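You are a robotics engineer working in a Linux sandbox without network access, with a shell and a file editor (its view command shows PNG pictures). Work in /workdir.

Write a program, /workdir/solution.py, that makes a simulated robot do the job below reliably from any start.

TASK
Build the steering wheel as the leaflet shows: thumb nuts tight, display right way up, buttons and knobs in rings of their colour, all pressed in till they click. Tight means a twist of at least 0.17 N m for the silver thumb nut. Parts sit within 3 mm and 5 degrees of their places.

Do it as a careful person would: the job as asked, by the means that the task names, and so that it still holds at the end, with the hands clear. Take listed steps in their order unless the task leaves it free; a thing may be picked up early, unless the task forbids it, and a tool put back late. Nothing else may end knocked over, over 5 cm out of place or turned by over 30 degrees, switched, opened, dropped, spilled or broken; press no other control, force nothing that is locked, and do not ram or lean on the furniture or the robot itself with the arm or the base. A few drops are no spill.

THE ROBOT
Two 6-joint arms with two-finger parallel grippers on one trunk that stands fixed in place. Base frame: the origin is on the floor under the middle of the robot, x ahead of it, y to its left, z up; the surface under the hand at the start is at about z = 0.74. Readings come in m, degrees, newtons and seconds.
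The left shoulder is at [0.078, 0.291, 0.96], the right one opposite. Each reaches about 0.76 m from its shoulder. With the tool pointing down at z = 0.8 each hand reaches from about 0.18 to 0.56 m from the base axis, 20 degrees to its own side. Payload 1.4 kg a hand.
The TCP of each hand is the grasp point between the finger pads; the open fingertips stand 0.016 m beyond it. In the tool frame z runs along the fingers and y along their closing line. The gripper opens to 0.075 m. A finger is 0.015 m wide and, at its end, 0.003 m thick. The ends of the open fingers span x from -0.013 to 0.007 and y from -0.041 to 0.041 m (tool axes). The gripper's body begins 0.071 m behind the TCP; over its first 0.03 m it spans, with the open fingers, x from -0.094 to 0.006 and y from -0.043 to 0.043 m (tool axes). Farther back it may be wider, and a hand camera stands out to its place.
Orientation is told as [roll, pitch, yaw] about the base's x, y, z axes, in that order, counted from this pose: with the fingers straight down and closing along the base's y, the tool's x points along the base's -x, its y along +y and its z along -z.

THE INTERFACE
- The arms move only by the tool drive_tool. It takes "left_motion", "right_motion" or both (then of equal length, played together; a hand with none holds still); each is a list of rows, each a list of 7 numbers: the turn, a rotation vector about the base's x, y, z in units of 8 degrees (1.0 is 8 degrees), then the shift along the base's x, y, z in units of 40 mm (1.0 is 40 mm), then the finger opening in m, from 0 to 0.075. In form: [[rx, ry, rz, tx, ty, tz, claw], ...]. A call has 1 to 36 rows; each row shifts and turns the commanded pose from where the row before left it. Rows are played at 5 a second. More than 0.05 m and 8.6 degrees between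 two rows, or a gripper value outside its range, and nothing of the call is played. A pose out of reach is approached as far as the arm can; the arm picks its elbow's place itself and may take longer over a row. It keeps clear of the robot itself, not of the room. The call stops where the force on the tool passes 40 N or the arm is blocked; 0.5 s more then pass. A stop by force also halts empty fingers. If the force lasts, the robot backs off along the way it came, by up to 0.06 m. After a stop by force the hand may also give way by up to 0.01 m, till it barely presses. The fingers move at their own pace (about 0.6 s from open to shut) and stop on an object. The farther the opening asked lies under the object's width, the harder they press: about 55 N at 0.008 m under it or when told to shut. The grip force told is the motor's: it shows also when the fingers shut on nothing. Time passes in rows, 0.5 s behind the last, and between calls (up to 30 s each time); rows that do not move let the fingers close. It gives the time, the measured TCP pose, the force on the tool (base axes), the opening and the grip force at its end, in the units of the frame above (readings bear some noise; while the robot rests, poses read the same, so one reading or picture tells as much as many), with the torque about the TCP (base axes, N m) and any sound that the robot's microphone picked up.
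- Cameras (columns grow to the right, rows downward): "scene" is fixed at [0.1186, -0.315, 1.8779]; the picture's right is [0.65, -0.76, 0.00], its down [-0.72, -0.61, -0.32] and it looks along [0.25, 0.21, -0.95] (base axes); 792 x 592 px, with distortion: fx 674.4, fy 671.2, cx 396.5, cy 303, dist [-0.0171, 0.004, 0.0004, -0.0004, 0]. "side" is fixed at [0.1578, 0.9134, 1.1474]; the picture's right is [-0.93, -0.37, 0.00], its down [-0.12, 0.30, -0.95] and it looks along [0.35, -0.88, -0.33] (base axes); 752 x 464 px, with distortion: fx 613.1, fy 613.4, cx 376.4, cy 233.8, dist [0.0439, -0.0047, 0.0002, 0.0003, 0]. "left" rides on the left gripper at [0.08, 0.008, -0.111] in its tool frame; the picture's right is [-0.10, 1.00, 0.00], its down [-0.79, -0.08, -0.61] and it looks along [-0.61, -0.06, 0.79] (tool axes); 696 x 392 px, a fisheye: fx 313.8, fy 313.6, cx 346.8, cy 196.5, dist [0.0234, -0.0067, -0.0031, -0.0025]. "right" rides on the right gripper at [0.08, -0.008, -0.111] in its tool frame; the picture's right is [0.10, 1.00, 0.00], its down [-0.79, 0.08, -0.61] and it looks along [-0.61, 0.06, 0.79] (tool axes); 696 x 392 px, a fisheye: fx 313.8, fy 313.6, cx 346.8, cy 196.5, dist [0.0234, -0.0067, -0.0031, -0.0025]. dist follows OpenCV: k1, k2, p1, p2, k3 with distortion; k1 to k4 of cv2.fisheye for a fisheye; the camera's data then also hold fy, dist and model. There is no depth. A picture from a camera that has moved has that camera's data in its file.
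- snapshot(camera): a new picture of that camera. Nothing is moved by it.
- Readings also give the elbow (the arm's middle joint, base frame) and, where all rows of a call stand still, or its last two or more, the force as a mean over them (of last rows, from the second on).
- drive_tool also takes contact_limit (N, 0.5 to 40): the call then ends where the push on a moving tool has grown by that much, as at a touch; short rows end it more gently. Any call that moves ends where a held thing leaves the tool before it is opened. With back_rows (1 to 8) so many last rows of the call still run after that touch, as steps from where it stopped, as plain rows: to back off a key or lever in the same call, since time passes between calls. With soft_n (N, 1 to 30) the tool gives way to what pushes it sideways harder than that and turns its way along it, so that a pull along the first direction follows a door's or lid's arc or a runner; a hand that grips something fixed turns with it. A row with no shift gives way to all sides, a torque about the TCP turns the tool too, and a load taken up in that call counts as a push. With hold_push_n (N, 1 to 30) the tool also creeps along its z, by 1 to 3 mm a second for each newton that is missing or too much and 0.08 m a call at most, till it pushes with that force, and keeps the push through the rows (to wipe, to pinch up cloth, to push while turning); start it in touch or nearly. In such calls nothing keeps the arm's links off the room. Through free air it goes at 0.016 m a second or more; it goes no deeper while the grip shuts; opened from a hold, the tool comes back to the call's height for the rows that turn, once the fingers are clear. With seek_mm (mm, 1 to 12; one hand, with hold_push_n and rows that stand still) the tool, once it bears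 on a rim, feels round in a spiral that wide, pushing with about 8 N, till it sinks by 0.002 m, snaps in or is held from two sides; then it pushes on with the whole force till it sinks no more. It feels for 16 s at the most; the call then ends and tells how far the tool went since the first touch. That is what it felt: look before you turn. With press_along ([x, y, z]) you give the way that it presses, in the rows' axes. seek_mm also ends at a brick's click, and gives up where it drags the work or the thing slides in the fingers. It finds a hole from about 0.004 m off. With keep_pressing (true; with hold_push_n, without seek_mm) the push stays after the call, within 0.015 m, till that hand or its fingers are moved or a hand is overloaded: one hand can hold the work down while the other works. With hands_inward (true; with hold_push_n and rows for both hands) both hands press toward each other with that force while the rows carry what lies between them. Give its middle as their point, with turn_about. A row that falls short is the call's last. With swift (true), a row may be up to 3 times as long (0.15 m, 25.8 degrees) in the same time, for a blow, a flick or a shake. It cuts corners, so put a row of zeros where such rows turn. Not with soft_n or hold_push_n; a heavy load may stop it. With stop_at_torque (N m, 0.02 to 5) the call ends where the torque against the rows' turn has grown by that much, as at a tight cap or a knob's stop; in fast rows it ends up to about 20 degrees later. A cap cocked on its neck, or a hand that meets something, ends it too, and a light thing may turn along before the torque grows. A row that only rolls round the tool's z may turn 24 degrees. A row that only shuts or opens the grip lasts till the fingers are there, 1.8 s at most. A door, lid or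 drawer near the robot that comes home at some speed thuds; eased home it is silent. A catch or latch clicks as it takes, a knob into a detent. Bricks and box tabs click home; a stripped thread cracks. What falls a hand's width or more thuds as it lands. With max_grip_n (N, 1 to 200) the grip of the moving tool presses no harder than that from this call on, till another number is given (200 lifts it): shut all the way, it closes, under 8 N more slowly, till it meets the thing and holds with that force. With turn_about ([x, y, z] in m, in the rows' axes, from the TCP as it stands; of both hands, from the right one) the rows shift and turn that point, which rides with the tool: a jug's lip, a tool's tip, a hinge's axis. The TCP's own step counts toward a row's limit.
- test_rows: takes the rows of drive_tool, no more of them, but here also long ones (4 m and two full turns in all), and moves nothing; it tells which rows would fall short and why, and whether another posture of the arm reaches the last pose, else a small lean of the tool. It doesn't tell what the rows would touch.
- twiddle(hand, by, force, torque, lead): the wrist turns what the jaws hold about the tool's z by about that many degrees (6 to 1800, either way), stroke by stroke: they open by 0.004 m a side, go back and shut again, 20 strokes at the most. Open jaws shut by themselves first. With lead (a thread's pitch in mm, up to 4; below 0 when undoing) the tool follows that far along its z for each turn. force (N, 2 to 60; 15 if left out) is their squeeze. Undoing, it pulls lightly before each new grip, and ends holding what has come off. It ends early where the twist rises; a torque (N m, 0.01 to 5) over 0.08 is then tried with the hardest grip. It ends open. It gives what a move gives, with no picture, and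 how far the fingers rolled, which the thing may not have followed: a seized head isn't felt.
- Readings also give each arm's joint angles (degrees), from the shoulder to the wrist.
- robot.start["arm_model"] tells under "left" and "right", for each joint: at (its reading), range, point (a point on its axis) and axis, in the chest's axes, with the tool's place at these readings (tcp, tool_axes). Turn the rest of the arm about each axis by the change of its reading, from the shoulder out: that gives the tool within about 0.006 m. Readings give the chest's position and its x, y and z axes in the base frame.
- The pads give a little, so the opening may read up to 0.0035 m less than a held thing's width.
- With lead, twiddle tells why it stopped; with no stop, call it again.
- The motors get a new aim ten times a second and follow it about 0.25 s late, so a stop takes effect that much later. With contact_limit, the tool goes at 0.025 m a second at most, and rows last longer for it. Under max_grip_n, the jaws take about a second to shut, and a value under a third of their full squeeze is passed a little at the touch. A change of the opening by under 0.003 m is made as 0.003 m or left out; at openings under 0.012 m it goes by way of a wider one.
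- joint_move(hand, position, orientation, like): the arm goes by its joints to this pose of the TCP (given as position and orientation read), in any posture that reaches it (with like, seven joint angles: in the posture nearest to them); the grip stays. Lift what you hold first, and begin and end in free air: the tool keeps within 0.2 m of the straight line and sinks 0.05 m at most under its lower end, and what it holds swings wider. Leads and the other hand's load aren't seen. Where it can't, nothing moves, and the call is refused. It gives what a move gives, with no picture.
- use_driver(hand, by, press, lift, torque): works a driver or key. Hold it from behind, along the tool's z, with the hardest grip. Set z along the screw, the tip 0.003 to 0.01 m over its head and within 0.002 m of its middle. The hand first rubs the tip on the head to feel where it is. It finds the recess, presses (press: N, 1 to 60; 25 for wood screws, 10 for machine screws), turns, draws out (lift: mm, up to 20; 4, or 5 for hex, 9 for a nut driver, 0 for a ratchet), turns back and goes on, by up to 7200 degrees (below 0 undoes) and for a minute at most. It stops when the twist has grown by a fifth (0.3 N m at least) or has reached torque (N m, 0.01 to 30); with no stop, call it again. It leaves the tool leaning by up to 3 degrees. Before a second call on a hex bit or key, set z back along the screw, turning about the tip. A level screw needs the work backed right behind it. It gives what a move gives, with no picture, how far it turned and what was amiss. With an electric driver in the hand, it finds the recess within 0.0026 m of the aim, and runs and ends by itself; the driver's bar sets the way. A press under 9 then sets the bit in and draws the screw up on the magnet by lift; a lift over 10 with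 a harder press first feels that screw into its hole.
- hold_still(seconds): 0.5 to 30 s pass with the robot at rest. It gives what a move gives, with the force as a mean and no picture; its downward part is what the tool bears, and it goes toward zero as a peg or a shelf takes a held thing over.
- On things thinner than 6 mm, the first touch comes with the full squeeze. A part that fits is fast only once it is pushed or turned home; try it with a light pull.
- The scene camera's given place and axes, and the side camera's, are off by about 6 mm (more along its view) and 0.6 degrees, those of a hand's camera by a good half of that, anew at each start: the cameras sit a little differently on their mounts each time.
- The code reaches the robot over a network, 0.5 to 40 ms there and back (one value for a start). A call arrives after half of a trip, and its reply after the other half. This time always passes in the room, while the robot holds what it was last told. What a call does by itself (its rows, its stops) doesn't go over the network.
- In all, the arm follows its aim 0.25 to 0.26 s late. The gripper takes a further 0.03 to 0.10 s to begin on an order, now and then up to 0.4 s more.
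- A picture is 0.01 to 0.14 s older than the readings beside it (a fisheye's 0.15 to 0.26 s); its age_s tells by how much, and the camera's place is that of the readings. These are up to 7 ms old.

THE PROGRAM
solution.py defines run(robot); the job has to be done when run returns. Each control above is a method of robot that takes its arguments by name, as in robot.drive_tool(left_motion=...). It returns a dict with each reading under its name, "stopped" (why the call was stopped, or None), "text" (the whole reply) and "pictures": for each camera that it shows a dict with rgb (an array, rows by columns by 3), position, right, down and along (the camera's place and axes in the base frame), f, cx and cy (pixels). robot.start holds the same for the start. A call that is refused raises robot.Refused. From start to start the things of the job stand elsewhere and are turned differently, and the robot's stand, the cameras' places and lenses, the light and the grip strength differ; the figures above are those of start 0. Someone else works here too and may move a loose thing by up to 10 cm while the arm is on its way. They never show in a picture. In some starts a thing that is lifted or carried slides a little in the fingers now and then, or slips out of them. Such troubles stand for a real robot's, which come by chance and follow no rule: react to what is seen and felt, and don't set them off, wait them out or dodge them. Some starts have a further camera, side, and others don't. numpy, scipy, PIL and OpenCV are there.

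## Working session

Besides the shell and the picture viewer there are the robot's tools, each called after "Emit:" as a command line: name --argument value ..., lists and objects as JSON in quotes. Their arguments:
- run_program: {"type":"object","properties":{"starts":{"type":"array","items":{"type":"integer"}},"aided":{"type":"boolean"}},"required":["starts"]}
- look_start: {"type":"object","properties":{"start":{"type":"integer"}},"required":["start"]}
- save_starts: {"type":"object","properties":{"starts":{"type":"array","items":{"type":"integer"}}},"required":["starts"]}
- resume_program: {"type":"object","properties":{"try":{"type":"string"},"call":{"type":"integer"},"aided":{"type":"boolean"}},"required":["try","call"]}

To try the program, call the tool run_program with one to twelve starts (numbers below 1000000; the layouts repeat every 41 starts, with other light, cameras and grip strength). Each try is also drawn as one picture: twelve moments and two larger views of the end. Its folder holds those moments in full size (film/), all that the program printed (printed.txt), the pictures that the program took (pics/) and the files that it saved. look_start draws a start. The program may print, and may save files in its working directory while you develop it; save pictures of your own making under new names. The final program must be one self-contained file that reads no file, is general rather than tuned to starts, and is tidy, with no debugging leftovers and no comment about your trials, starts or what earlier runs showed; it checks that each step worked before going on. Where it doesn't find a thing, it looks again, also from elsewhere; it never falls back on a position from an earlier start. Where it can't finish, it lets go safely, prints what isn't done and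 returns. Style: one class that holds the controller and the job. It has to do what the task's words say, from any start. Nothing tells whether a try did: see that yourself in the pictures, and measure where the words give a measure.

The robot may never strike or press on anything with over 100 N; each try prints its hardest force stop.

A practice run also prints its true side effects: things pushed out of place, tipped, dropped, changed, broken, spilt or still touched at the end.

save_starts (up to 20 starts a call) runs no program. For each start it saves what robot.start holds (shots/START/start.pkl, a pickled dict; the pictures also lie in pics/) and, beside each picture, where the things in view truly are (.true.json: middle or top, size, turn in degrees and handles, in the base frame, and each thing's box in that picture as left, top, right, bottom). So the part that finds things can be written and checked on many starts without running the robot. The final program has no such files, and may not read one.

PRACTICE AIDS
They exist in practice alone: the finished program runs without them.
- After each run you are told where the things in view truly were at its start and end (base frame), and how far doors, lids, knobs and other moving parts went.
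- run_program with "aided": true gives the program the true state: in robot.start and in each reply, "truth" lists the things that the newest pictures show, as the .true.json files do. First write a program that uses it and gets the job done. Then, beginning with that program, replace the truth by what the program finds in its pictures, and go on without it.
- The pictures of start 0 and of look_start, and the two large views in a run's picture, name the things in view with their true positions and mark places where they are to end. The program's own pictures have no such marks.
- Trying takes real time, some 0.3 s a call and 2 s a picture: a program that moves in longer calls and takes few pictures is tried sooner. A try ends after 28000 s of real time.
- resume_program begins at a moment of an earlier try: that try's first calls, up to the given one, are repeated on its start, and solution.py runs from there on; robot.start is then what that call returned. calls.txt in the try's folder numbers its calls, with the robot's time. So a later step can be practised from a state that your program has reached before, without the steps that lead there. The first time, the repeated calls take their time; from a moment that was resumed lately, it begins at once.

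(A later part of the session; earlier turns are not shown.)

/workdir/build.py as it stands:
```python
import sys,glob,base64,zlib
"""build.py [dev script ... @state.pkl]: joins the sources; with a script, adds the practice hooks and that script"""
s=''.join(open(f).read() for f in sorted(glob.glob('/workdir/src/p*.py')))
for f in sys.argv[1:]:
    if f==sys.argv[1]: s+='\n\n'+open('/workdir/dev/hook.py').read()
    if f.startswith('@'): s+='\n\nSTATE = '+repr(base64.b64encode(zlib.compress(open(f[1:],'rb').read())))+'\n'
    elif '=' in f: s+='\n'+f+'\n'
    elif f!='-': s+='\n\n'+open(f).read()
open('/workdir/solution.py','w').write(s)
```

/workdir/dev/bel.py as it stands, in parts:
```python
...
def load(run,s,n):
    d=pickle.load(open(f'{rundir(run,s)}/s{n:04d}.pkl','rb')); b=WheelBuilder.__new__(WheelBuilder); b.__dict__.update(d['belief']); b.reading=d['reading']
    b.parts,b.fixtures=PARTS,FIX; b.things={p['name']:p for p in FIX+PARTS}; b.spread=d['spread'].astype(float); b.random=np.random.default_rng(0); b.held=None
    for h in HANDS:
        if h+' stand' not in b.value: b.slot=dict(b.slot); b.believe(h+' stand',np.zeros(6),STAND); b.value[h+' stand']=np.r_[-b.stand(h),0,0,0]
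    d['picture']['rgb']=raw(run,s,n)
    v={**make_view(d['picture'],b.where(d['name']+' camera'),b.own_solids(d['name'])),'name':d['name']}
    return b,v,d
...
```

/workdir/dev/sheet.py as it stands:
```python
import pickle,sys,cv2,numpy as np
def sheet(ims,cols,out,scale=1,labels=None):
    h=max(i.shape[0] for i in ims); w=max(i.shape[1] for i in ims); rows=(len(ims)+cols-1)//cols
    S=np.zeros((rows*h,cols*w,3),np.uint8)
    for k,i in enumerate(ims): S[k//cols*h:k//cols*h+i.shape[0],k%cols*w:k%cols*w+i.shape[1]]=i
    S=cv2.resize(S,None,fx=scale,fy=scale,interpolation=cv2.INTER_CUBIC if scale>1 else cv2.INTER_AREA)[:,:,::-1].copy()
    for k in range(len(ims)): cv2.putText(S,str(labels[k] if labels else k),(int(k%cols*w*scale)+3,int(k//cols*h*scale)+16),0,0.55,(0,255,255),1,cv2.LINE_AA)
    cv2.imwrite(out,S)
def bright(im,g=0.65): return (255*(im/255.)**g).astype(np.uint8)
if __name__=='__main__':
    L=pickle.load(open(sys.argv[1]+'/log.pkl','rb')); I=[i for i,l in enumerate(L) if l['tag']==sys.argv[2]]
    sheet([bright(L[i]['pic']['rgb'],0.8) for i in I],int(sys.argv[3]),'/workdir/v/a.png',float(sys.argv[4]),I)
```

```bash
cd /workdir && cat src/p8_job.py
```

```text
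    # ------------------------------------------------------------ moving

    def angles_for(self, hand, T):
        """The joint readings for a true pose; rather than stretch the elbow straight, the tool leans a little."""
        outward = spin("z", heading(T[:3, 3] - shoulder_of(hand)))
        leans = pose(carry(T, PAD)) @ outward @ spin("y", -np.arange(0, 12, 0.2)) @ outward.T @ pose(-carry(T, PAD))
        angles = self.read_angles(hand, leans @ T)
        return angles[np.argmax(np.minimum(angles[:, 2], LOWEST_ANGLES[2] + 0.02))]

    def told_for(self, hand, T):
        return arm_pose(hand, self.angles_for(hand, T))[0]

    def drive(self, hand, path, trust=0.0, **options):
        """Plays a row for each of these read poses. Trust says how far the reading at the end tells where the arm rests."""
        steps = np.array([step_between(A, B) for A, B in zip([self.aim[hand], *path], path)])
        rows = np.column_stack([np.degrees(steps[:, 3:]) / 8, steps[:, :3] / 0.04, np.full(len(path), self.opening[hand])])
        self.parked.discard(hand)
        for first in range(0, len(rows), 36):
            self.take_reading(self.robot.drive_tool(**{hand + "_motion": rows[first:first + 36].tolist()}, **options))
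            if self.reading["stopped"] or any("out of reach" in key for key in self.reading):
                trust = 1.0
                break
        self.aim[hand] = nudge(path[-1], trust * step_between(path[-1], told_tool(self.reading, hand)))
        if self.held and self.held["hand"] == hand and self.reading[hand + "_grip_width"] < 0.55 * self.held["width"]:
            name = self.held["part"]["name"]
            self.let_go(self.where(name))
            self.known.discard(name)
            raise Trouble(f"the {name} slipped out of the fingers")
        return self.reading

    def glide(self, hand, T, pace=0.12, trust=0.7, **options):
        """Goes straight to a true pose; pace is the share of a full row that each row may take."""
        step = step_between(self.aim[hand], self.told_for(hand, T))
        path = [nudge(self.aim[hand], share * step) for share in eased(row_length(step) / pace)]
        return self.drive(hand, path + path[-1:], trust, **options)

    def sink(self, hand, T, pace=0.12):
        """Glides down to a true pose, but no farther than to a firm touch."""
        return self.glide(hand, T, pace, contact_limit=15)

    def obstacles(self, but=()):
        boxes = list(self.blocks)
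        for name in sorted(self.known - set(but)):
            if self.carrier[name] is None:
                boxes += boxes_of(self.things[name]["shape"], self.where(name))
        return boxes

    def spikes(self):
        return carry(self.where("jig"), self.things["jig"]["spikes"]) if "jig" in self.known else np.zeros((1, 3))

    def gap_to_robot(self, hand, poses, points):
        """How far these points on the tool stay off the robot, truly and as its readings have it."""
        told = arm_pose(hand, self.read_angles(hand, poses))[0]
        return np.minimum(clearance(poses, points, ROBOT_BOXES, 0.03), clearance(told, points, ROBOT_BOXES, 0.03))

    def travel(self, hand, T):
        """Goes to a true pose by way of the joints, rising and swinging out as far as it takes to clear everything."""
        points = np.concatenate(gripper_points(self.opening[hand]))
        if self.held and self.held["hand"] == hand:
            part = self.held["part"]
            points = np.concatenate([points, carry(self.value[part["name"]], corners_of(part["shape"])[::3])])
        boxes, ends = self.obstacles(), np.array([self.tool(hand), T])
        best, floor = None, ends[:, 2, 3].min()
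        for height, bulge in itertools.product(np.arange(floor, max(floor + 0.01, 1.02), 0.02), (0.0, 0.06)):
            raised = [self.angles_for(hand, shift(z=max(height - end[2, 3], 0.0)) @ end) for end in ends]
            halfway = self.true_arm(hand, np.mean(raised, 0))[0]
            halfway[:2, 3] += bulge * unit(halfway[:3, 3] - shoulder_of(hand))[:2]
            corners = np.array([self.angles[hand], raised[0], self.read_angles(hand, halfway), raised[1], self.angles_for(hand, T)])
            corners[1:] = np.clip(corners[1:], LOWEST_ANGLES + 0.02, HIGHEST_ANGLES - 0.02)
            legs = [np.linspace(a, b, int(np.degrees(abs(b - a)).max() / 3) + 2)[1:] for a, b in zip(corners, corners[1:])]
            crossing = self.true_arm(hand, np.concatenate([corners[1:2], *legs[1:3]]))[0]
            gap = min(clearance(crossing, points, boxes).min(), lowest(crossing, points).min() - TABLE,
                      gap_to_spikes(crossing, self.opening[hand], self.spikes()).min(),
                      self.gap_to_robot(hand, crossing, points).min() * 3)
            if best is None or gap > best[0] + 1 * MM:
                best = gap, legs
            if gap > 0.025:
                break
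        way = [self.aim[hand], *arm_pose(hand, np.concatenate(best[1]))[0]]
        steps = [step_between(A, B) for A, B in zip(way, way[1:])]
        ends = np.cumsum([row_length(step) for step in steps])
        places = np.interp(eased(ends[-1] / 0.9) * ends[-1], np.r_[0, ends], np.arange(len(way)))
        path = [nudge(way[index], (place - index) * steps[index])
                for place, index in zip(places, np.minimum(places.astype(int), len(steps) - 1))]
        if self.drive(hand, path + path[-1:], 0.4)["stopped"]:
            raise Trouble("the arm was stopped on its way")

    def grasp(self, hand, opening):
        self.opening[hand] = min(opening, WIDE_OPEN)
        return self.drive(hand, [self.aim[hand]])[hand + "_grip_width"]

    def park(self, hand):
        if hand not in self.parked:
            self.travel(hand, tool_pose((0.17, 0.56 * side_of(hand), 0.97), 70 * side_of(hand), 8))
            self.parked.add(hand)

    def rise(self, hand, height, pace=0.4):
        self.glide(hand, shift(z=height) @ self.tool(hand), pace)

    def withdraw(self, hand):
        """Draws the fingers clear of what they were at; beside the robot's shelf they go on to above it."""
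        self.glide(hand, pose(0.04 * way_out(self.tool(hand))) @ self.tool(hand), 0.4)
        x, _, z = self.tool(hand)[:3, 3]
        if x < SHELF_FRONT + 0.08 and z < SHELF_TOP:
            self.rise(hand, SHELF_TOP + 0.02 - z)

    def push(self, hand, force, rows=6, **options):
        """Presses straight down with this force."""
        return self.drive(hand, [self.aim[hand]] * rows, 1.0, hold_push_n=force, press_along=[0, 0, -1], **options)

    def touch_down(self, hand, distance):
        """Comes to rest gently on what lies about this far below."""
        floor, rows = self.tool(hand)[2, 3] - distance - 0.012, int(distance / 0.003) + 4
        for _ in range(10):
            height = self.tool(hand)[2, 3]
            self.push(hand, 3, rows)
            rows = 6
            if not floor < self.tool(hand)[2, 3] < height - 1.5 * MM:
                return

    def press(self, hand, most):
        """Presses straight down from a touch, ever harder until a click or this force, and lets up again.
        The wrist is soft, so each joint is aimed beyond its place by as much as it gives under that force."""
        start, clicks = self.aim[hand], self.clicks
        angles = arm_angles(hand, start)
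        give = -GIVE * joint_effects(arm_pose(hand, angles)[1], carry(start, PAD))[2]
        for force in range(6, most + 1, 6):
            self.drive(hand, arm_pose(hand, angles + np.outer((force - 3, force, force), give))[0])
            if self.clicks > clicks or self.reading["stopped"]:
                break
        step = step_between(self.aim[hand], start)
        self.drive(hand, [nudge(self.aim[hand], share * step) for share in eased(row_length(step) / 0.5)], 1.0)

    # ------------------------------------------------------------ planning

    def ease(self, hand, poses, openings, boxes, rise=0.035):
        """How easily the hand takes each of these poses and rises from it: 1 with room to spare, below 0 not at all."""
        room = np.minimum(*(joint_room(self.read_angles(hand, shift(z=z) @ poses)) for z in (0.0, rise)))
        result = np.minimum(room / 16, 1.0)
        sizes = np.round(np.broadcast_to(openings, len(poses)) / 0.003)
        for size in np.unique(sizes[result > 0]):
            chosen = (result > 0) & (sizes == size)
            tools, (tips, shanks, body) = poses[chosen], gripper_points(size * 0.003)
            finger_gap = np.minimum.reduce([clearance(shift(z=3 * MM) @ tools, tips, boxes, 0.005), lowest(tools, tips) - TABLE + 3 * MM,
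                                            clearance(tools, shanks, boxes, 0.005), lowest(tools, shanks) - TABLE + 1 * MM])
            body_gap = np.minimum.reduce([clearance(tools, body, boxes, 0.016), lowest(tools, body) - TABLE,
                                          gap_to_spikes(tools, size * 0.003, self.spikes()) - 3 * MM,
                                          self.gap_to_robot(hand, tools, np.concatenate([tips[2::5], shanks[2::5], body]))])
            result[chosen] = np.minimum.reduce([result[chosen], finger_gap / 0.004, body_gap / 0.015])
        return result

    def is_blind(self, hand, poses):
        """Whether the hand's camera does not see these poses of the tool from a little over them."""
        return is_behind_shelf((poses @ self.value[hand + " camera"])[..., :3, 3] + 0.022 * UP, poses[..., :3, 3])

    def costs(self, hand, places, ways, boxes, spare=SPARE, least=0.1, rise=0.035):
        """What it costs to hold a part at each place in each of these ways, with the fingers open by spare more."""
        poses = (places[:, None] @ ways["poses"]).reshape(-1, 4, 4)
        ease = self.ease(hand, poses, opening_for(poses, np.tile(ways["widths"], len(places)), spare), boxes, rise)
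        cost = 1.5 * (1 - ease) ** 2 + 0.06 * abs(arm_angles(hand, poses)[:, 5]) + np.where(ease > least, 0.0, np.inf)
        cost += 0.5 * self.is_blind(hand, poses)
        return cost.reshape(len(places), len(ways["poses"]))

    def taking_costs(self, hand, part, places, ways, boxes):
        """The same for a part's own holds, which are made for a part that stands level or for a round one that lies."""
        suits = np.where(ways["lying"], lies(part, places)[:, None], places[:, 2:3, 2] > 0.97)
        return np.where(suits, self.costs(hand, places, ways, boxes) + ways["fault"], np.inf)

    def seats(self, part):
        return self.seat_of(part) @ spin("z", part["turns"])

    def seating_costs(self, hand, part, ways, boxes):
        """What it costs to seat a part in each of its turns and each of these ways."""
        raised = {**ways, "poses": shift(z=overhang(ways)) @ ways["poses"]}
        engages = (ways["poses"][:, 2, 2] < -0.22) & (overhang(ways) < part["depth"] - 1.5 * MM)
        return np.where(engages, self.costs(hand, self.seats(part), raised, boxes, 0.008, 0.22, min(part["depth"] + 0.007, 0.035)), np.inf)

    def assembly(self, part):
        """Boxes around all that is built before a part's turn."""
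        earlier = self.parts[:[item["name"] for item in self.parts].index(part["name"])]
        return [box for item in earlier if item["kind"] != part["kind"] or item["kind"] == "plate"
                for box in boxes_of(item["shape"], self.seat_of(item))]

    def free_places(self, part):
        """Poses on bare bench, among the other things and in reach, in which a part may be laid down."""
        points, corners = GRID[::6, ::6].reshape(-1, 3), corners_of(part["shape"])
        size = np.linalg.norm(corners[:, :2], axis=1).max()
        boxes = self.obstacles([part["name"]]) + self.assembly(self.parts[-1]) + ROBOT_BOXES
        room = cv2.distanceTransform(self.bare.astype(np.uint8), cv2.DIST_L2, 5)[::6, ::6].ravel() * GRID_STEP
        room = np.minimum(room, clearance(pose(points), np.zeros((1, 3)), boxes, 0.2))
        reach = np.min([abs(np.linalg.norm((points - shoulder_of(hand))[:, :2], axis=1) - 0.33) for hand in HANDS], axis=0)
        merit = np.where((room > 0.022 + 0.3 * size) & (reach < 0.25), np.minimum(room - size, 0.045) - reach / 10, -np.inf)
        rests = [part["rests"][index] for index in part["lay"]]
        if is_round(part) and self.resting(part)[2, 2] < -0.5:
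            rests.append(shift(z=2 * MM) @ rests[-1] @ spin("y", 13))
        rests = [spin("z", yaw) @ rest for rest in rests for yaw in ((0,) if is_round(part) and not lies(part, rest) else range(0, 360, 20))]
        places = []
        while len(places) < 24 * len(rests) and merit.max() > -np.inf:
            point = points[merit.argmax()]
            places += [pose(point) @ rest for rest in rests]
            merit[np.linalg.norm(points - point, axis=1) < 0.055] = -np.inf
        places = np.array(places).reshape(-1, 4, 4)
        return places[clearance(places, np.concatenate([corners, corners / 2]), boxes) > 0.014]

    def stopovers(self, part, boxes):
        """Free places for a part, and what it costs to bring it from each to its seat, with one more stop at most."""
        places, ways, tables = self.free_places(part), part["holds"], []
        for hand in HANDS:
            seating, useful = self.seating_costs(hand, part, ways, boxes).min(0), ways["lying"].copy()
            for cost in (seating + ways["fault"], ways["fault"] + 0.3 * self.random.random(len(seating))):
                useful[np.argsort(cost)[:40]] = True
            tables.append((self.taking_costs(hand, part, places, some(ways, useful), boxes), seating[useful]))
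        taking, seating = (np.concatenate(column, -1) for column in zip(*tables))
        onward = (taking + (taking + seating).min(1, keepdims=True)).min(0, initial=np.inf) + DETOUR
        return places, (taking + np.minimum(seating, onward)).min(1) + DETOUR

    def plan(self, part, aside, favourite=None):
        """The hand and the hold to take a part with, for its seat or for a place from which it is easier to; None if there is none."""
        T, now = self.resting(part), self.obstacles([part["name"]])
        later, options = now + self.assembly(part) * aside, []

        def offer(hand, ways, costs, straight):
            costs = costs + 0.3 * (favourite == other(hand))
            for failed_hand, failed in self.failed_holds[part["name"]]:
                costs += 0.8 * (failed_hand == hand) * (np.linalg.norm((T @ ways["poses"] - failed) * (1, 1, 1, 30), axis=(1, 2)) < 0.7)
            if len(costs):
                options.append({**some(ways, costs.argmin()), "hand": hand, "cost": costs.min(), "straight": straight})

        def cheapest():
            return min(options, key=lambda option: option["cost"], default={"cost": np.inf})

        taking = {hand: self.taking_costs(hand, part, T[None], part["holds"], now)[0] for hand in HANDS}
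        for hand in HANDS * (not aside):
            offer(hand, part["holds"], taking[hand] + self.seating_costs(hand, part, part["holds"], now).min(0), True)
        if cheapest()["cost"] > DETOUR + 0.4 and min(costs.min() for costs in taking.values()) < np.inf:
            places, remaining = self.stopovers(part, later)
            for hand in HANDS:
                best = np.argsort(taking[hand])[:min(60, np.isfinite(taking[hand]).sum())]
                laying = self.costs(hand, places, some(part["holds"], best), later) + remaining[:, None]
                offer(hand, some(part["holds"], best), taking[hand][best] + laying.min(0, initial=np.inf), False)
        if cheapest()["cost"] > 2.2 and "core" in part:
            ways = rough_holds(part, T, top_under(T[:3, 3], self.tops())[0])
            for hand in HANDS:
                offer(hand, ways, self.costs(hand, T[None], ways, now)[0] + ways["fault"] + 2.0, False)
        return cheapest() if cheapest()["cost"] < np.inf else None

    def plan_load(self, aside):
        """Where to take the held part: a free place, or None for its seat."""
        hand, part = self.held["hand"], self.held["part"]
        way, boxes = self.load_way(), self.obstacles() + self.assembly(part) * aside
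        straight = self.seating_costs(hand, part, way, boxes).min() if self.held["square"] and not aside else np.inf
        if straight < 1.0:
            return None
        places, remaining = self.stopovers(part, boxes)
        laying = self.costs(hand, places, way, boxes)[:, 0] + np.minimum(remaining, 9.0)
        for tried in self.tried_places[part["name"]]:
            laying += 0.5 * (np.linalg.norm((places - tried) * (1, 1, 1, 10), axis=(1, 2)) < 0.7)
        if min(straight, laying.min(initial=np.inf)) == np.inf:
            raise Trouble(f"the {part['name']} is held askew")
        return None if straight < laying.min(initial=np.inf) else places[laying.argmin()]

    def plan_drag(self, part):
        """The hand, its first pose and its way for dragging a part, and where that part will end as it trails behind.
        The taller the part, the nearer its middle the fingers must bear, or it tips."""
        T, boxes, corners = self.resting(part), self.obstacles([part["name"]]), corners_of(part["shape"])
        top, long = np.r_[self.centre(part)[:2], carry(T, corners)[:, 2].max()], is_long(part)
        rim, drags, options = np.zeros((1, 3)), [], []
        if "top" in part and T[2, 2] > 0.9:
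            outline, height, _ = part["top"]
            rim = (carry(T, halo(outline, height, -8)) - top) * (1, 1, 0)
            rim *= (30 - height) * MM / max(abs(rim).max(), 0.03)
        for angle, length, share in itertools.product(range(0, 360, 15), (0.03, 0.05, 0.07), (1, -1 if long else 0.4)):
            move = carry(spin("z", angle), (length, 0, 0))
            lead = share * (unit(T[:3, 0] * (1, 1, 0)) * 0.028 if long else rim[np.argmax(rim @ move)])
            tail, path = top - lead, []
            for spot in np.linspace(top + lead, top + lead + move, 8):
                tail = spot - unit(spot - tail) * 2 * np.linalg.norm(lead)
                path.append(pose(spot) @ spin("z", long * (heading(spot - tail) - heading(lead))) @ pose(-top - lead) @ T)
            gaps = clearance(np.array(path), corners, boxes, 0.004)
            if gaps.min() >= gaps[0] and unit(lead) @ unit(move) > -0.4:
                for hand in HANDS:
                    out = (path[-1][:3, 3] - shoulder_of(hand)) * (1, 1, 0)
                    effort = abs(np.linalg.norm(out) - 0.35) + 0.07 * long * abs(unit(out) @ path[-1][:3, 1])
                    drags.append((effort + 0.01 * self.random.random(), hand, top + lead, move, path[-1]))
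        leans = touching(tool_pose((0, 0, 0), *combinations(range(0, 360, 15), range(-20, 51, 10), range(-70, 71, 10))))
        for effort, hand, spot, move, end in sorted(drags, key=lambda drag: drag[0])[:24]:
            costs = self.costs(hand, pose(np.linspace(spot, spot + move, 3)), {"poses": leans, "widths": np.zeros(len(leans))}, boxes, 0.0)
            costs = costs.max(0) + leans[:, 2, 2]
            options.append((costs.min() + 30 * effort, hand, pose(spot) @ leans[costs.argmin()], move, end))
        best = min(options, key=lambda option: option[0], default=[np.inf])
        if best[0] == np.inf:
            raise Trouble(f"no hand reaches the {part['name']}")
        return best[1:]

    def load_way(self):
        return one_way(inverse(self.value[self.held["part"]["name"]]), self.held["width"])

    def is_hemmed_in(self, part):
        """Whether what is built before a part's turn would cover it or make it hard to take."""
        gone = [item["name"] for item in self.parts if item["kind"] != part["kind"] or item["kind"] == "plate"] + [part["name"]]
        now, built, T = self.obstacles(gone), self.assembly(part), self.resting(part)
        rough = rough_holds(part, T, top_under(T[:3, 3], self.tops())[0]) if "core" in part else some(part["holds"], [])

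        def easiest(boxes):
            return min(np.r_[self.taking_costs(hand, part, T[None], part["holds"], boxes)[0],
                             self.costs(hand, T[None], rough, boxes)[0] + rough["fault"] + DETOUR].min() for hand in HANDS)

        return clearance(T[None], corners_of(part["shape"]), built)[0] < 0.002 or easiest(now + built) >= max(easiest(now) + 0.3, 1.0)
```

```bash
cd /workdir && cat src/p9_steps.py
```

```text
    # ------------------------------------------------------------ taking and laying down

    def locate(self, part, aside):
        """Looks closely at a part with the hand that is to take it, and gives the plan for that."""
        if part["name"] not in self.known:
            self.search([part])
        if part["name"] not in self.known:
            raise Trouble(f"the {part['name']} is nowhere to be seen")
        way, looked = self.plan(part, aside), []
        hand = way["hand"] if way else min(HANDS, key=lambda hand: np.linalg.norm(self.centre(part) - shoulder_of(hand)))
        while hand not in looked:
            looked.append(hand)
            self.take_turn(hand)
            self.inspect(hand, part)
            way = self.plan(part, aside, hand)
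            hand = way["hand"] if way else hand
        self.take_turn(hand)
        return way

    def approach(self, hand, name, hold, opening):
        """Brings the tool to just over a pose on a thing, looking at that thing on the way down."""
        def above(height):
            T = self.resting(self.things[name]) @ hold
            return pose(height * way_out(T)) @ T

        self.grasp(hand, opening)
        self.travel(hand, above(0.045))
        for height in (0.022, 0.011):
            if not self.see(hand, name) and not self.is_blind(hand, above(0.0)):
                raise Trouble(f"the {name} does not show under the fingers")
            self.sink(hand, above(height), 0.15)
        return above

    def hover(self, hand, T, point):
        """Creeps up to a true pose until this point on the tool is over its place, and gives the step that is left there."""
        for _ in range(3):
            self.sink(hand, T, 0.05)
            miss = step_between(self.tool(hand) @ pose(point), T @ pose(point))
            if np.linalg.norm(miss[:2]) < 1 * MM:
                break
        return miss

    def draw_out(self, hand, part):
        """Moves a part that has just been taken out from under the work or the robot's shelf."""
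        T = self.where(part["name"])
        higher = [name for name in self.seated if self.where(name)[2, 3] > T[2, 3] + 5 * MM]
        boxes = self.obstacles(self.known - set(higher))[len(self.blocks):] + ROBOT_BOXES
        angles, lengths = combinations(range(0, 360, 30), np.arange(0, 0.06, 0.005))
        moves = pose(spin("z", angles)[:, :3, 0] * lengths[:, None])
        gaps = clearance(moves @ T, corners_of(part["shape"]), boxes, 0.012)
        best = np.argmax(gaps - lengths / 10)
        if lengths[best] > 0:
            self.rise(hand, 0.009, 0.2)
            self.glide(hand, moves[best] @ self.tool(hand), 0.2)

    def pick(self, part, way):
        """Takes a part in the planned way, lifts it and sees how it sits in the fingers."""
        name, hand, hold = part["name"], way["hand"], self.resting(part) @ way["poses"]
        opening = float(opening_for(hold, way["widths"]))
        self.failed_holds[name].append((hand, hold))
        above = self.approach(hand, name, way["poses"], opening)
        self.sink(hand, above(0.0))
        if self.tool(hand)[2, 3] > above(0.007)[2, 3]:
            raise Trouble(f"the fingers met something beside the {name}")
        source, width = self.resting(part), self.grasp(hand, 0.0)
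        in_hand = inverse(self.tool(hand)) @ source
        least = 2 * part["core"][2] if is_long(part) else part["holds"]["widths"].min()
        if not 0.8 * least - 1 * MM < width < 1.1 * way["widths"] + 3 * MM:
            self.grasp(hand, opening)
            if width < 3 * MM:
                self.false_places.append(self.centre(part))
            raise Trouble(f"the fingers did not shut on the {name}")
        self.believe(name, in_hand, spread_of(1.5, 1.5, 1.5, 2, 3, 2), hand)
        self.overturned.discard(name)
        self.held = {"hand": hand, "part": part, "width": width, "source": source, "taken at": self.tool(hand), "square": False}
        if source[2, 3] > TABLE + 0.018 and "blocks" in part:
            self.blocks.append(box_around(carry(source, at_height(part["blocks"], 0) * MM), heading(source[:3, 0])))
        self.draw_out(hand, part)
        self.rise(hand, 0.035, 0.3)
        self.held["width"] = self.reading[hand + "_grip_width"]
        view, square = self.snap(hand), squared(part, in_hand, self.held["width"])
        if square is not None:
            to_beat = -1.0 if alike(part, in_hand, square) else self.measure(view, name)["merit"] - 0.1
            self.believe(name, square, spread_of(1.5, 1.0, 1.5, 1.5, 3, 1.5), hand)
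            self.held["square"] = self.measure(view, name)["merit"] > to_beat
        if not self.held["square"]:
            self.believe(name, in_hand, spread_of(1.5, 1.5, 1.5, 3, 3, 3), hand)
        self.observe(view, name, SLIDE if self.held["square"] else spread_of(3, 3, 3, 12, 12, 12))
        self.failed_holds[name].pop()
        self.clicked.discard(name)

    def drag(self, part):
        """Draws a part that no hand can take into easier reach, with the shut fingers on its top."""
        name, T = part["name"], self.resting(part)
        hand, start, move, end = self.plan_drag(part)
        self.take_turn(hand)
        above = self.approach(hand, name, inverse(T) @ start, 0.0)
        self.hover(hand, shift(z=5 * MM) @ above(0.0), PAD)
        self.touch_down(hand, 0.005)
        self.glide(hand, pose(1.15 * move) @ self.tool(hand), 0.1, 1.0, hold_push_n=5, press_along=[0, 0, -1])
        self.withdraw(hand)
        self.believe(name, end, spread_of(20, 20, 3, 5, 5, 20))

    def load_at(self, T, height=0.0):
        """The tool's pose that puts the held part this high over the pose T."""
        return shift(z=height) @ T @ inverse(self.value[self.held["part"]["name"]])

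    def let_go(self, T):
        """The held part is at T from now on."""
        self.believe(self.held["part"]["name"], T, spread_of(3, 3, 3, 3, 3, 5), anchor=self.held["hand"] + " fingers")
        self.held = None

    def release(self, T):
        hand, width = self.held["hand"], self.held["width"]
        self.let_go(T)
        self.grasp(hand, width + 0.011)
        self.withdraw(hand)

    def lay_down(self, place):
        """Sets the held part down at this pose, by feel."""
        hand, name = self.held["hand"], self.held["part"]["name"]
        self.tried_places[name].append(place)
        self.travel(hand, self.load_at(place, 0.03))
        self.observe(self.snap(hand), name, SLIDE)
        self.sink(hand, self.load_at(place, 0.012))
        self.touch_down(hand, 0.012)
        self.release(place)

    # ------------------------------------------------------------ seating

    def see_base(self, view):
        return self.observe(view, self.base(), spread_of(0.6, 0.6, 0.3, 0.2, 0.2, 0.5))

    def look_at_work(self, hand):
        """Measures the held part and the work in one view, and tells whether the work showed."""
        view, name = self.snap(hand), self.held["part"]["name"]
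        self.loosen(name, spread_of(0.2, 0.1, 0.2, 0.2, 0.4, 0.2))
        self.observe(view, name, SLIDE)
        return self.see_base(view)

    def height_over_seat(self):
        """How high the held part is over its seat, as read and as seen; the arm may be bent by a load, so nothing is learnt."""
        hand, part = self.held["hand"], self.held["part"]
        value, spread = dict(self.value), self.spread.copy()
        read = step_between(self.seat_of(part), self.where(part["name"]))
        self.loosen(hand + " play", np.eye(6) * PLAY ** 2)
        self.look_at_work(hand)
        seen = step_between(self.seat_of(part), self.where(part["name"]))
        self.value, self.spread = value, spread
        return (read[2] + seen[2]) / 2 if np.linalg.norm(seen[:2]) < 8 * MM else np.inf

    def insert(self):
        """Brings the held part over its seat and lets it find its way in."""
        hand, part, clicks = self.held["hand"], self.held["part"], self.clicks
        name, depth, plate = part["name"], part["depth"], part["kind"] == "plate"
        proud = 0.0 if plate else max(part["proud"], overhang(self.load_way())[0])
        twist = spin("z", part["turns"][self.seating_costs(hand, part, self.load_way(), self.obstacles()).argmin()])

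        def above(height):
            """A leaning tool slides forward when it touches, so it aims a little short."""
            T = self.load_at(self.seat_of(part) @ twist, depth + height)
            return shift(*-4 * MM * T[:2, 2] * np.linalg.norm(T[:2, 2])) @ T

        def is_in(share):
            return self.clicks > clicks or self.height_over_seat() < proud + share * (depth - proud)

        top = max(0.04, self.seat_of(part)[2, 3] + 0.085 - (above(0.0) @ self.value[hand + " camera"])[2, 3])
        self.travel(hand, above(top))
        self.brought.add(name)
        for width in (5, 7, 9):
            seen = self.look_at_work(hand)
            for height in (top / 2, 0.009):
                self.sink(hand, above(height), 0.15)
                seen |= self.look_at_work(hand)
            if not seen:
                self.distrust(hand)
                raise Trouble(f"the seat of the {name} does not show")
            aside = shift(*self.random.normal(0, 1.3 * MM, 2) * (plate and width > 5))
            miss = self.hover(hand, aside @ above(0.004), self.value[name][:3, 3])
            if np.linalg.norm(miss[:2]) > 4 * MM or np.linalg.norm(miss[3:]) > math.radians(9):
                raise Trouble(f"the {name} cannot be brought over its seat")
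            self.touch_down(hand, depth - proud + 0.004)
            if is_in(0.35):
                return
            self.push(hand, 8, 2, seek_mm=width)
            if is_in(0.4 if plate else 0.55):
                return
            self.push(hand, 2)
            self.rise(hand, max(above(0.7 * top)[2, 3] - self.tool(hand)[2, 3], 0.005), 0.15)
        raise Trouble(f"the {name} does not go in")

    def seat(self):
        """Seats the held part, tries to press it home at once, and lets it go."""
        hand, part, clicks = self.held["hand"], self.held["part"], self.clicks
        self.insert()
        if part["kind"] in CLICKING and self.clicks == clicks:
            self.press(hand, 30)
        if self.clicks > clicks:
            self.clicked.add(part["name"])
        self.push(hand, 2)
        self.release(self.where(part["name"]))
        return hand

    def seen_at_seat(self, hand, part):
        """How far a part is seen from its seat, in the room's axes; None where it does not show there."""
        view = self.snap(hand)
        self.see_base(view)
        view["camera"], seat = self.where(hand + " camera"), self.seat_of(part)
        screens, doubt = self.screens(view, part["name"]), spread_of(0.6, 0.6, 4, 1.5, 1.5, 1)
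        fits = [fit_shape(view, part["shape"], seat, doubt, screens, 6, shift(z=z) @ seat) for z in np.arange(0, 0.013, 0.003)]
        fits = [fit for fit in fits if fit["share"] > part["shows"] and fit["count"] > 15 and fit["pose"][2, 3] > seat[2, 3] - 4.5 * MM]
        return step_between(seat, max(fits, key=lambda fit: fit["share"])["pose"]) if fits else None

    def confirm(self, hand, part):
        """Counts a part as seated if it is seen down at its seat, from where the hand is or from elsewhere; gives its height there."""
        name = part["name"]
        self.seated.pop(name, None)
        self.known.add(name)
        self.believe(name, self.seat_of(part), spread_of(0.5, 0.5, 0.3, 0.15, 0.15, 1), anchor=self.base())
        for yaw in (None, 50, -50):
            if yaw is not None:
                self.look_at(hand, self.seat_of(part)[:3, 3], yaw, 20, 0.17 + np.linalg.norm(corners_of(part["shape"]), axis=1).max())
            off = self.seen_at_seat(hand, part)
            if off is not None and off[2] < part["proud"] + 3 * MM:
                self.seated[name] = off[2]
                return off[2]
        raise Trouble(f"the {name} does not sit at its seat")

    def press_home(self, part):
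        """Presses on a seated part with the shut fingers until it clicks, and gives the hand that did."""
        point, clicks = self.seat_of(part)[:3, 3] + corners_of(part["shape"])[:, 2].max() * UP, self.clicks
        leans = touching(tool_pose((0, 0, 0), *combinations(ANY_TURN, range(-12, 51, 6))))
        way = {"poses": leans, "widths": np.zeros(len(leans))}
        costs = {hand: self.costs(hand, pose([point + 4 * MM * UP]), way, self.obstacles(), 0.0)[0] + 3 * leans[:, 2, 2]
                 + 0.2 * (hand in self.parked) for hand in HANDS}
        hand = min(HANDS, key=lambda hand: costs[hand].min())
        if costs[hand].min() == np.inf:
            raise Trouble(f"no hand can press the {part['name']}")
        on_base = inverse(self.where(self.base())) @ pose(point) @ leans[costs[hand].argmin()]
        self.take_turn(hand)
        self.approach(hand, self.base(), on_base, 0.0)
        self.touch_down(hand, 0.011)
        if self.clicks == clicks:
            self.press(hand, 54)
        if self.clicks > clicks:
            self.clicked.add(part["name"])
        self.rise(hand, 0.045)
        return hand

    # ------------------------------------------------------------ tightening

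    def plan_strokes(self, part):
        """The hand, its hold on a nut that is on its stud, and the yaw about which it can turn that nut and by how much."""
        boxes, options = self.obstacles([part["name"]]), []
        for hand, hold in itertools.product(HANDS, holds([((0, 0), 0, 22, 0)], [5.5], range(2, 57, 4))["poses"]):
            place = pose(self.seat_of(part)[:3, 3])
            yaws = heading(place[:3, 3] - shoulder_of(hand)) + np.arange(-115, 116, 5)
            free = self.ease(hand, place @ spin("z", yaws) @ hold, 0.036, boxes) > 0.4
            for good, run in itertools.groupby(zip(yaws, free), lambda pair: pair[1]):
                span = [yaw for yaw, _ in run]
                merit = min(span[-1] - span[0], 180) + 200 * -hold[2, 2] - 30 * (hand in self.parked)
                if good and span[-1] - span[0] >= 20:
                    options.append((merit, hand, hold, np.mean(span), min(span[-1] - span[0], 180) / 2))
        if not options:
            raise Trouble(f"no hand can turn the {part['name']}")
        return max(options, key=lambda option: option[0])[1:]

    def tighten(self, part):
        """Runs a nut down stroke by stroke, and tightens it until it holds well over the twist that is asked."""
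        name, to_go = part["name"], self.seated[part["name"]] / MM * 360
        if to_go < 2 * 360 and name not in self.efforts:
            del self.seated[name]
            self.overturned.add(name)
            raise Trouble(f"the {name} went on upside down")
        hand, hold, middle, most = self.plan_strokes(part)
        rate = 14 * min(1.0, 0.1 / (0.06 + 0.22 * np.linalg.norm(hold[:2, 2])))
        squeeze, yaw, turned, tight = 0.018, middle, 0.0, False

        def at(angle):
            return pose(self.seat_of(part)[:3, 3]) @ spin("z", angle) @ hold

        def swing(start, end, opening, wait, pace=rate, trust=0.0, **options):
            """Turns the hand about the nut; open fingers go a little higher, clear of the clamp plate."""
            self.opening[hand] = opening
            shares = np.r_[np.zeros(wait), eased(abs(end - start) / pace), [1.0, 1.0] * (trust > 0)]
            lifts = np.where(np.arange(len(shares)) < len(shares) - 2, 4 * MM * (trust > 0), 0.0)
            path = [self.told_for(hand, shift(z=lift) @ at(start + share * (end - start))) for share, lift in zip(shares, lifts)]
            self.drive(hand, path, trust, swift=True, **options)
            return (start + end) / 2 + wrap(heading(self.tool(hand)[:3, 1]) - heading(at((start + end) / 2)[:3, 1]))

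        def twists(opening, enough=np.inf):
            """The greatest twist at the wrist after any of some short steps."""
            steps, found = middle + np.linspace(1, -1, 5) * min(20, most), []
            swing(yaw, steps[0], 0.036, 2, trust=0.4)
            for start, end in zip(steps, steps[1:]):
                reached = swing(start, end, opening, 3 * (not found), 5)
                found.append(self.reading[hand + "_torque"][2])
                if found[-1] > enough or (enough < np.inf and not holds_the_nut()):
                    break
            return reached, max(found)

        def holds_the_nut():
            return self.reading[hand + "_grip_width"] > 0.0193 and self.reading[hand + "_gripper_force"] > 5

        self.take_turn(hand)
        self.approach(hand, self.base(), inverse(self.where(self.base())) @ at(yaw), 0.036)
        self.sink(hand, at(yaw))
        yaw, idle = twists(0.036)
        near_end = name in self.efforts
        self.efforts.append(name)
        while turned < to_go + 4.5 * 360:
            if near_end:
                yaw, twist = twists(squeeze - 3.5 * MM, idle + 0.3)
                tight = twist > idle + 0.3 and holds_the_nut()
                if tight or not holds_the_nut():
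                    break
            half = most if turned > 80 else min(most, 25)
            swing(yaw, middle + half, 0.036, 2, trust=0.4)
            yaw = swing(middle + half, middle - half, squeeze, 2, stop_at_torque=0.24)
            turned += max(middle + half - yaw, 20)
            if self.reading[hand + "_grip_width"] < squeeze + 0.5 * MM and not holds_the_nut():
                break
            squeeze += np.clip((self.reading[hand + "_gripper_force"] - 24) * 0.07 * MM, -0.5 * MM, 0.5 * MM)
            near_end = self.reading["stopped"] or self.reading[hand + "_torque"][2] > idle + 0.2 or turned > min(to_go, 6.3 * 360)
        self.grasp(hand, 0.036)
        self.rise(hand, 0.04)
        if self.confirm(hand, part) > 3 * MM or not tight:
            raise Trouble(f"the {name} is not tight")

    # ------------------------------------------------------------ the job

    def recover(self):
        """Gets the hands clear, and lays down what they hold: at a free place, or else where it was taken."""
        for hand in HANDS:
            if hand not in self.parked:
                self.withdraw(hand)
        if self.held:
            try:
                place = self.plan_load(True)
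            except Trouble:
                place = self.held["source"]
                if self.costs(self.held["hand"], place[None], self.load_way(), [], 0.0, -0.3).min() == np.inf:
                    place = self.held["taken at"] @ self.value[self.held["part"]["name"]]
            self.lay_down(place)

    def set_down(self):
        """Sets the held part down on whatever is under it."""
        for _ in range(2):
            self.touch_down(self.held["hand"], 0.08)
        self.release(self.where(self.held["part"]["name"]))

    def attempt(self, action, *arguments):
        """Tells whether an action went without trouble."""
        try:
            action(*arguments)
        except (Trouble, self.robot.Refused) as trouble:
            print(f"Trouble: {trouble}.")
            return False
        return True

    def advance(self, part, aside):
        """Moves a part on by one step: within reach, to a better place, or to its seat and fast."""
        name = part["name"]
        if name not in self.seated:
            way = self.locate(part, aside)
            if np.linalg.norm(self.where(name)[:3, 3] - self.seat_of(part)[:3, 3]) < part["proud"] + 3 * MM and name not in self.overturned:
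                hand = min(HANDS, key=lambda hand: hand in self.parked)
            elif way is None:
                return self.drag(part)
            else:
                self.pick(part, way)
                place = self.plan_load(aside)
                if place is not None:
                    return self.lay_down(place)
                hand = self.seat()
            self.confirm(hand, part)
        if part["kind"] == "nut":
            self.tighten(part)
        elif part["kind"] in CLICKING and name not in self.clicked:
            height = self.confirm(self.press_home(part), part)
            self.efforts.append(name)
            if name not in self.clicked and (self.efforts.count(name) < 3 or height > 1 * MM):
                raise Trouble(f"the {name} did not click")
        self.done.append(name)

    def work_on(self, part, aside=False):
        """Advances a part and tells whether that went well; if not, gets ready for another try."""
        went_well = self.attempt(self.advance, part, aside)
        if not went_well and not any(self.attempt(self.recover) for _ in range(3)) and self.held:
            self.set_down()
        return went_well

    def survey(self):
        self.search(self.fixtures + self.parts)
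        if "jig" not in self.known:
            raise Trouble("the jig is nowhere to be seen")
        corners = np.concatenate([carry(self.where(name), corners_of(self.things[name]["shape"])) for name in self.known])
        among = np.zeros(self.bare.shape, np.uint8)
        cv2.fillConvexPoly(among, cv2.convexHull(((corners - GRID[0, 0])[:, :2] / GRID_STEP).astype(np.int32)), 1)
        self.bare &= among > 0

    def fit(self, parts):
        """Fits the parts of one step, in any order; one that gives trouble waits for the others."""
        waiting = [(part, 18) for part in parts if part["name"] not in self.done]
        while waiting:
            part, patience = waiting.pop(0)
            went_well = self.work_on(part)
            if part["name"] not in self.done and patience > 0:
                waiting.insert(0 if went_well else len(waiting), (part, patience - (1 if went_well else 2)))
            elif part["name"] not in self.done and part["kind"] == "plate":
                raise Trouble(f"the {part['name']} could not be fitted")

    def check_over(self):
        """Looks at the pressed parts once more; one that is not at its seat is not done."""
        for part in self.parts:
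            if part["kind"] in CLICKING and part["name"] in self.done:
                hand = min(HANDS, key=lambda hand: hand in self.parked)
                if not self.attempt(self.confirm, hand, part):
                    self.done.remove(part["name"])

    def build(self):
        self.survey()
        for part in self.parts:
            for _ in range(4):
                if part["name"] not in self.known or "blocks" in part or not self.is_hemmed_in(part):
                    break
                self.work_on(part, aside=True)
        for _, step in itertools.groupby(self.parts, lambda part: part["name"] if part["kind"] == "plate" else part["kind"]):
            self.fit(step)
        self.check_over()
        self.fit(self.parts)

    def run(self):
        self.attempt(self.build)
        if self.held:
            self.attempt(self.set_down)
        for hand in HANDS:
            if not self.attempt(self.park, hand):
                self.attempt(self.rise, hand, 0.1)
        missing = [part["name"] for part in self.parts if part["name"] not in self.done]
        print("Not done: " + ", ".join(missing) + "." if missing else "The steering wheel is built.")


def run(robot):
    WheelBuilder(robot).run()
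```

```bash
cd /workdir && sed -i 's/b.held=None$/b.held=None; b.brought=set(); b.false_places=[]/' dev/bel.py && grep -n "brought" dev/bel.py && cat dev/core.py | head -30 && python build.py - MAXFAIL=3 && cd dev && timeout 560 python wheelscore.py
```

```text
13:    b.parts,b.fixtures=PARTS,FIX; b.things={p['name']:p for p in FIX+PARTS}; b.spread=d['spread'].astype(float); b.random=np.random.default_rng(0); b.held=None; b.brought=set(); b.false_places=[]
import pickle,sys
import glob
exec(compile(''.join(open(f).read() for f in sorted(glob.glob('/workdir/src/p*.py'))),'src','exec'))
from sheet import sheet,bright
DOWN=np.diag([-1.,1.,-1.])
def read(r,h): return pose(r[h+'_position'],Rotation.from_euler('xyz',r[h+'_orientation'],degrees=True).as_matrix()@DOWN)
def gripper(w,g=0.0):
    S=[]
    for s in (1,-1):
        h=w*500
        P=[(7,0,16),(-4,0,16),(7,2.5,16),(-4,2.5,16),(7,0,-62),(7,30,-62),(-75,0,-62),(-75,28,-62)]
        S.append(solid([(x,s*(y+h),z) for x,y,z in P]))
    S.append(prism(rectangle(-94,12,-70,70),-90,-56))
    return S
def hview(l,camera=None):
    p=l['pic']; C=told_camera(p); U,_,V=np.linalg.svd(C[:3,:3]); C[:3,:3]=U@V
    if l['cam'] not in HANDS: return make_view(p,C)
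    T=read(l['read'],l['cam'])
    if camera is not None: T=camera@inverse(C)@T; C=camera
    return make_view(p,C,screens_of(gripper(l['read'][l['cam']+'_grip_width']),T))
def draw(view,shape,T,screens=(),k=2,im=None,crop=False):
    if im is None: im=cv2.resize(bright(view['picture']['rgb'],.8),None,fx=k,fy=k,interpolation=cv2.INTER_CUBIC)
    t=edge_table(view,shape,T,screens,3)
    if t is None: return im
    ok=(t['weights']*np.exp(-.5*(t['offsets']/.8)**2)).sum(1)>.2
    for p,o in zip(t['pixels'],ok): cv2.circle(im,tuple(np.round(((p+.5)*k-.5)*8).astype(int)),8,(0,255,0) if o else (255,0,255),-1,cv2.LINE_AA,3)
    if crop:
        c=(t['pixels'].min(0)+t['pixels'].max(0))/2*k; im=cv2.getRectSubPix(im,(crop,crop),tuple(map(float,c)))
    return im
def cov(*s): 
3 0007 left [0 0 0 0 0 0]
3 0022 left [0.47 0.   0.63 0.15 0.66 0.16]
3 0027 left [0.53 0.29 0.57 0.31 0.61 0.34]
3 0042 right [0 0 0 0 0 0]
3 0053 scene [0.16 0.18 0.44 0.3  0.35 0.34]
14 0009 left [0.   0.16 0.   0.   0.   0.18]
14 0019 left [0.   0.19 0.   0.21 0.   0.22]
14 0034 right [0.41 0.2  0.47 0.23 0.54 0.27]
14 0042 scene [0.19 0.27 0.23 0.29 0.24 0.3 ]
15 0007 left [0 0 0 0 0 0]
15 0021 left [0.55 0.18 0.63 0.22 0.7  0.28]
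15 0027 left [0.49 0.23 0.54 0.26 0.59 0.29]
15 0036 right [0 0 0 0 0 0]
15 0042 right [0.   0.   0.   0.   0.2  0.17]
15 0057 right [0.31 0.22 0.34 0.23 0.39 0.24]
25 0007 left [0.   0.   0.   0.   0.18 0.19]
25 0019 left [0.49 0.   0.56 0.15 0.6  0.28]
25 0024 scene [0.47 0.29 0.5  0.31 0.53 0.34]
25 0030 left [0.47 0.19 0.47 0.23 0.48 0.24]
25 0039 right [0 0 0 0 0 0]
25 0052 right [0.   0.2  0.26 0.18 0.32 0.21]
31 0003 scene [0.55 0.18 0.59 0.21 0.64 0.24]
31 0009 left [0 0 0 0 0 0]
31 0021 left [0.24 0.   0.38 0.   0.43 0.18]
31 0028 left [0.43 0.24 0.44 0.22 0.5  0.24]
31 0035 right [0.   0.   0.   0.   0.17 0.  ]
31 0042 right [0 0 0 0 0 0]
31 0055 scene [0.55 0.18 0.6  0.21 0.65 0.24]
21 0009 left [0.41 0.   0.44 0.18 0.5  0.21]
21 0023 left [0.37 0.   0.42 0.17 0.26 0.21]
19 0007 left [0 0 0 0 0 0]
94 [[0.   0.   0.   0.   0.   0.14]
 [0.27 0.16 0.33 0.19 0.36 0.21]
 [0.47 0.2  0.49 0.22 0.53 0.26]
 [0.53 0.24 0.59 0.27 0.64 0.31]
 [0.68 0.36 0.69 0.4  0.81 0.44]]
```

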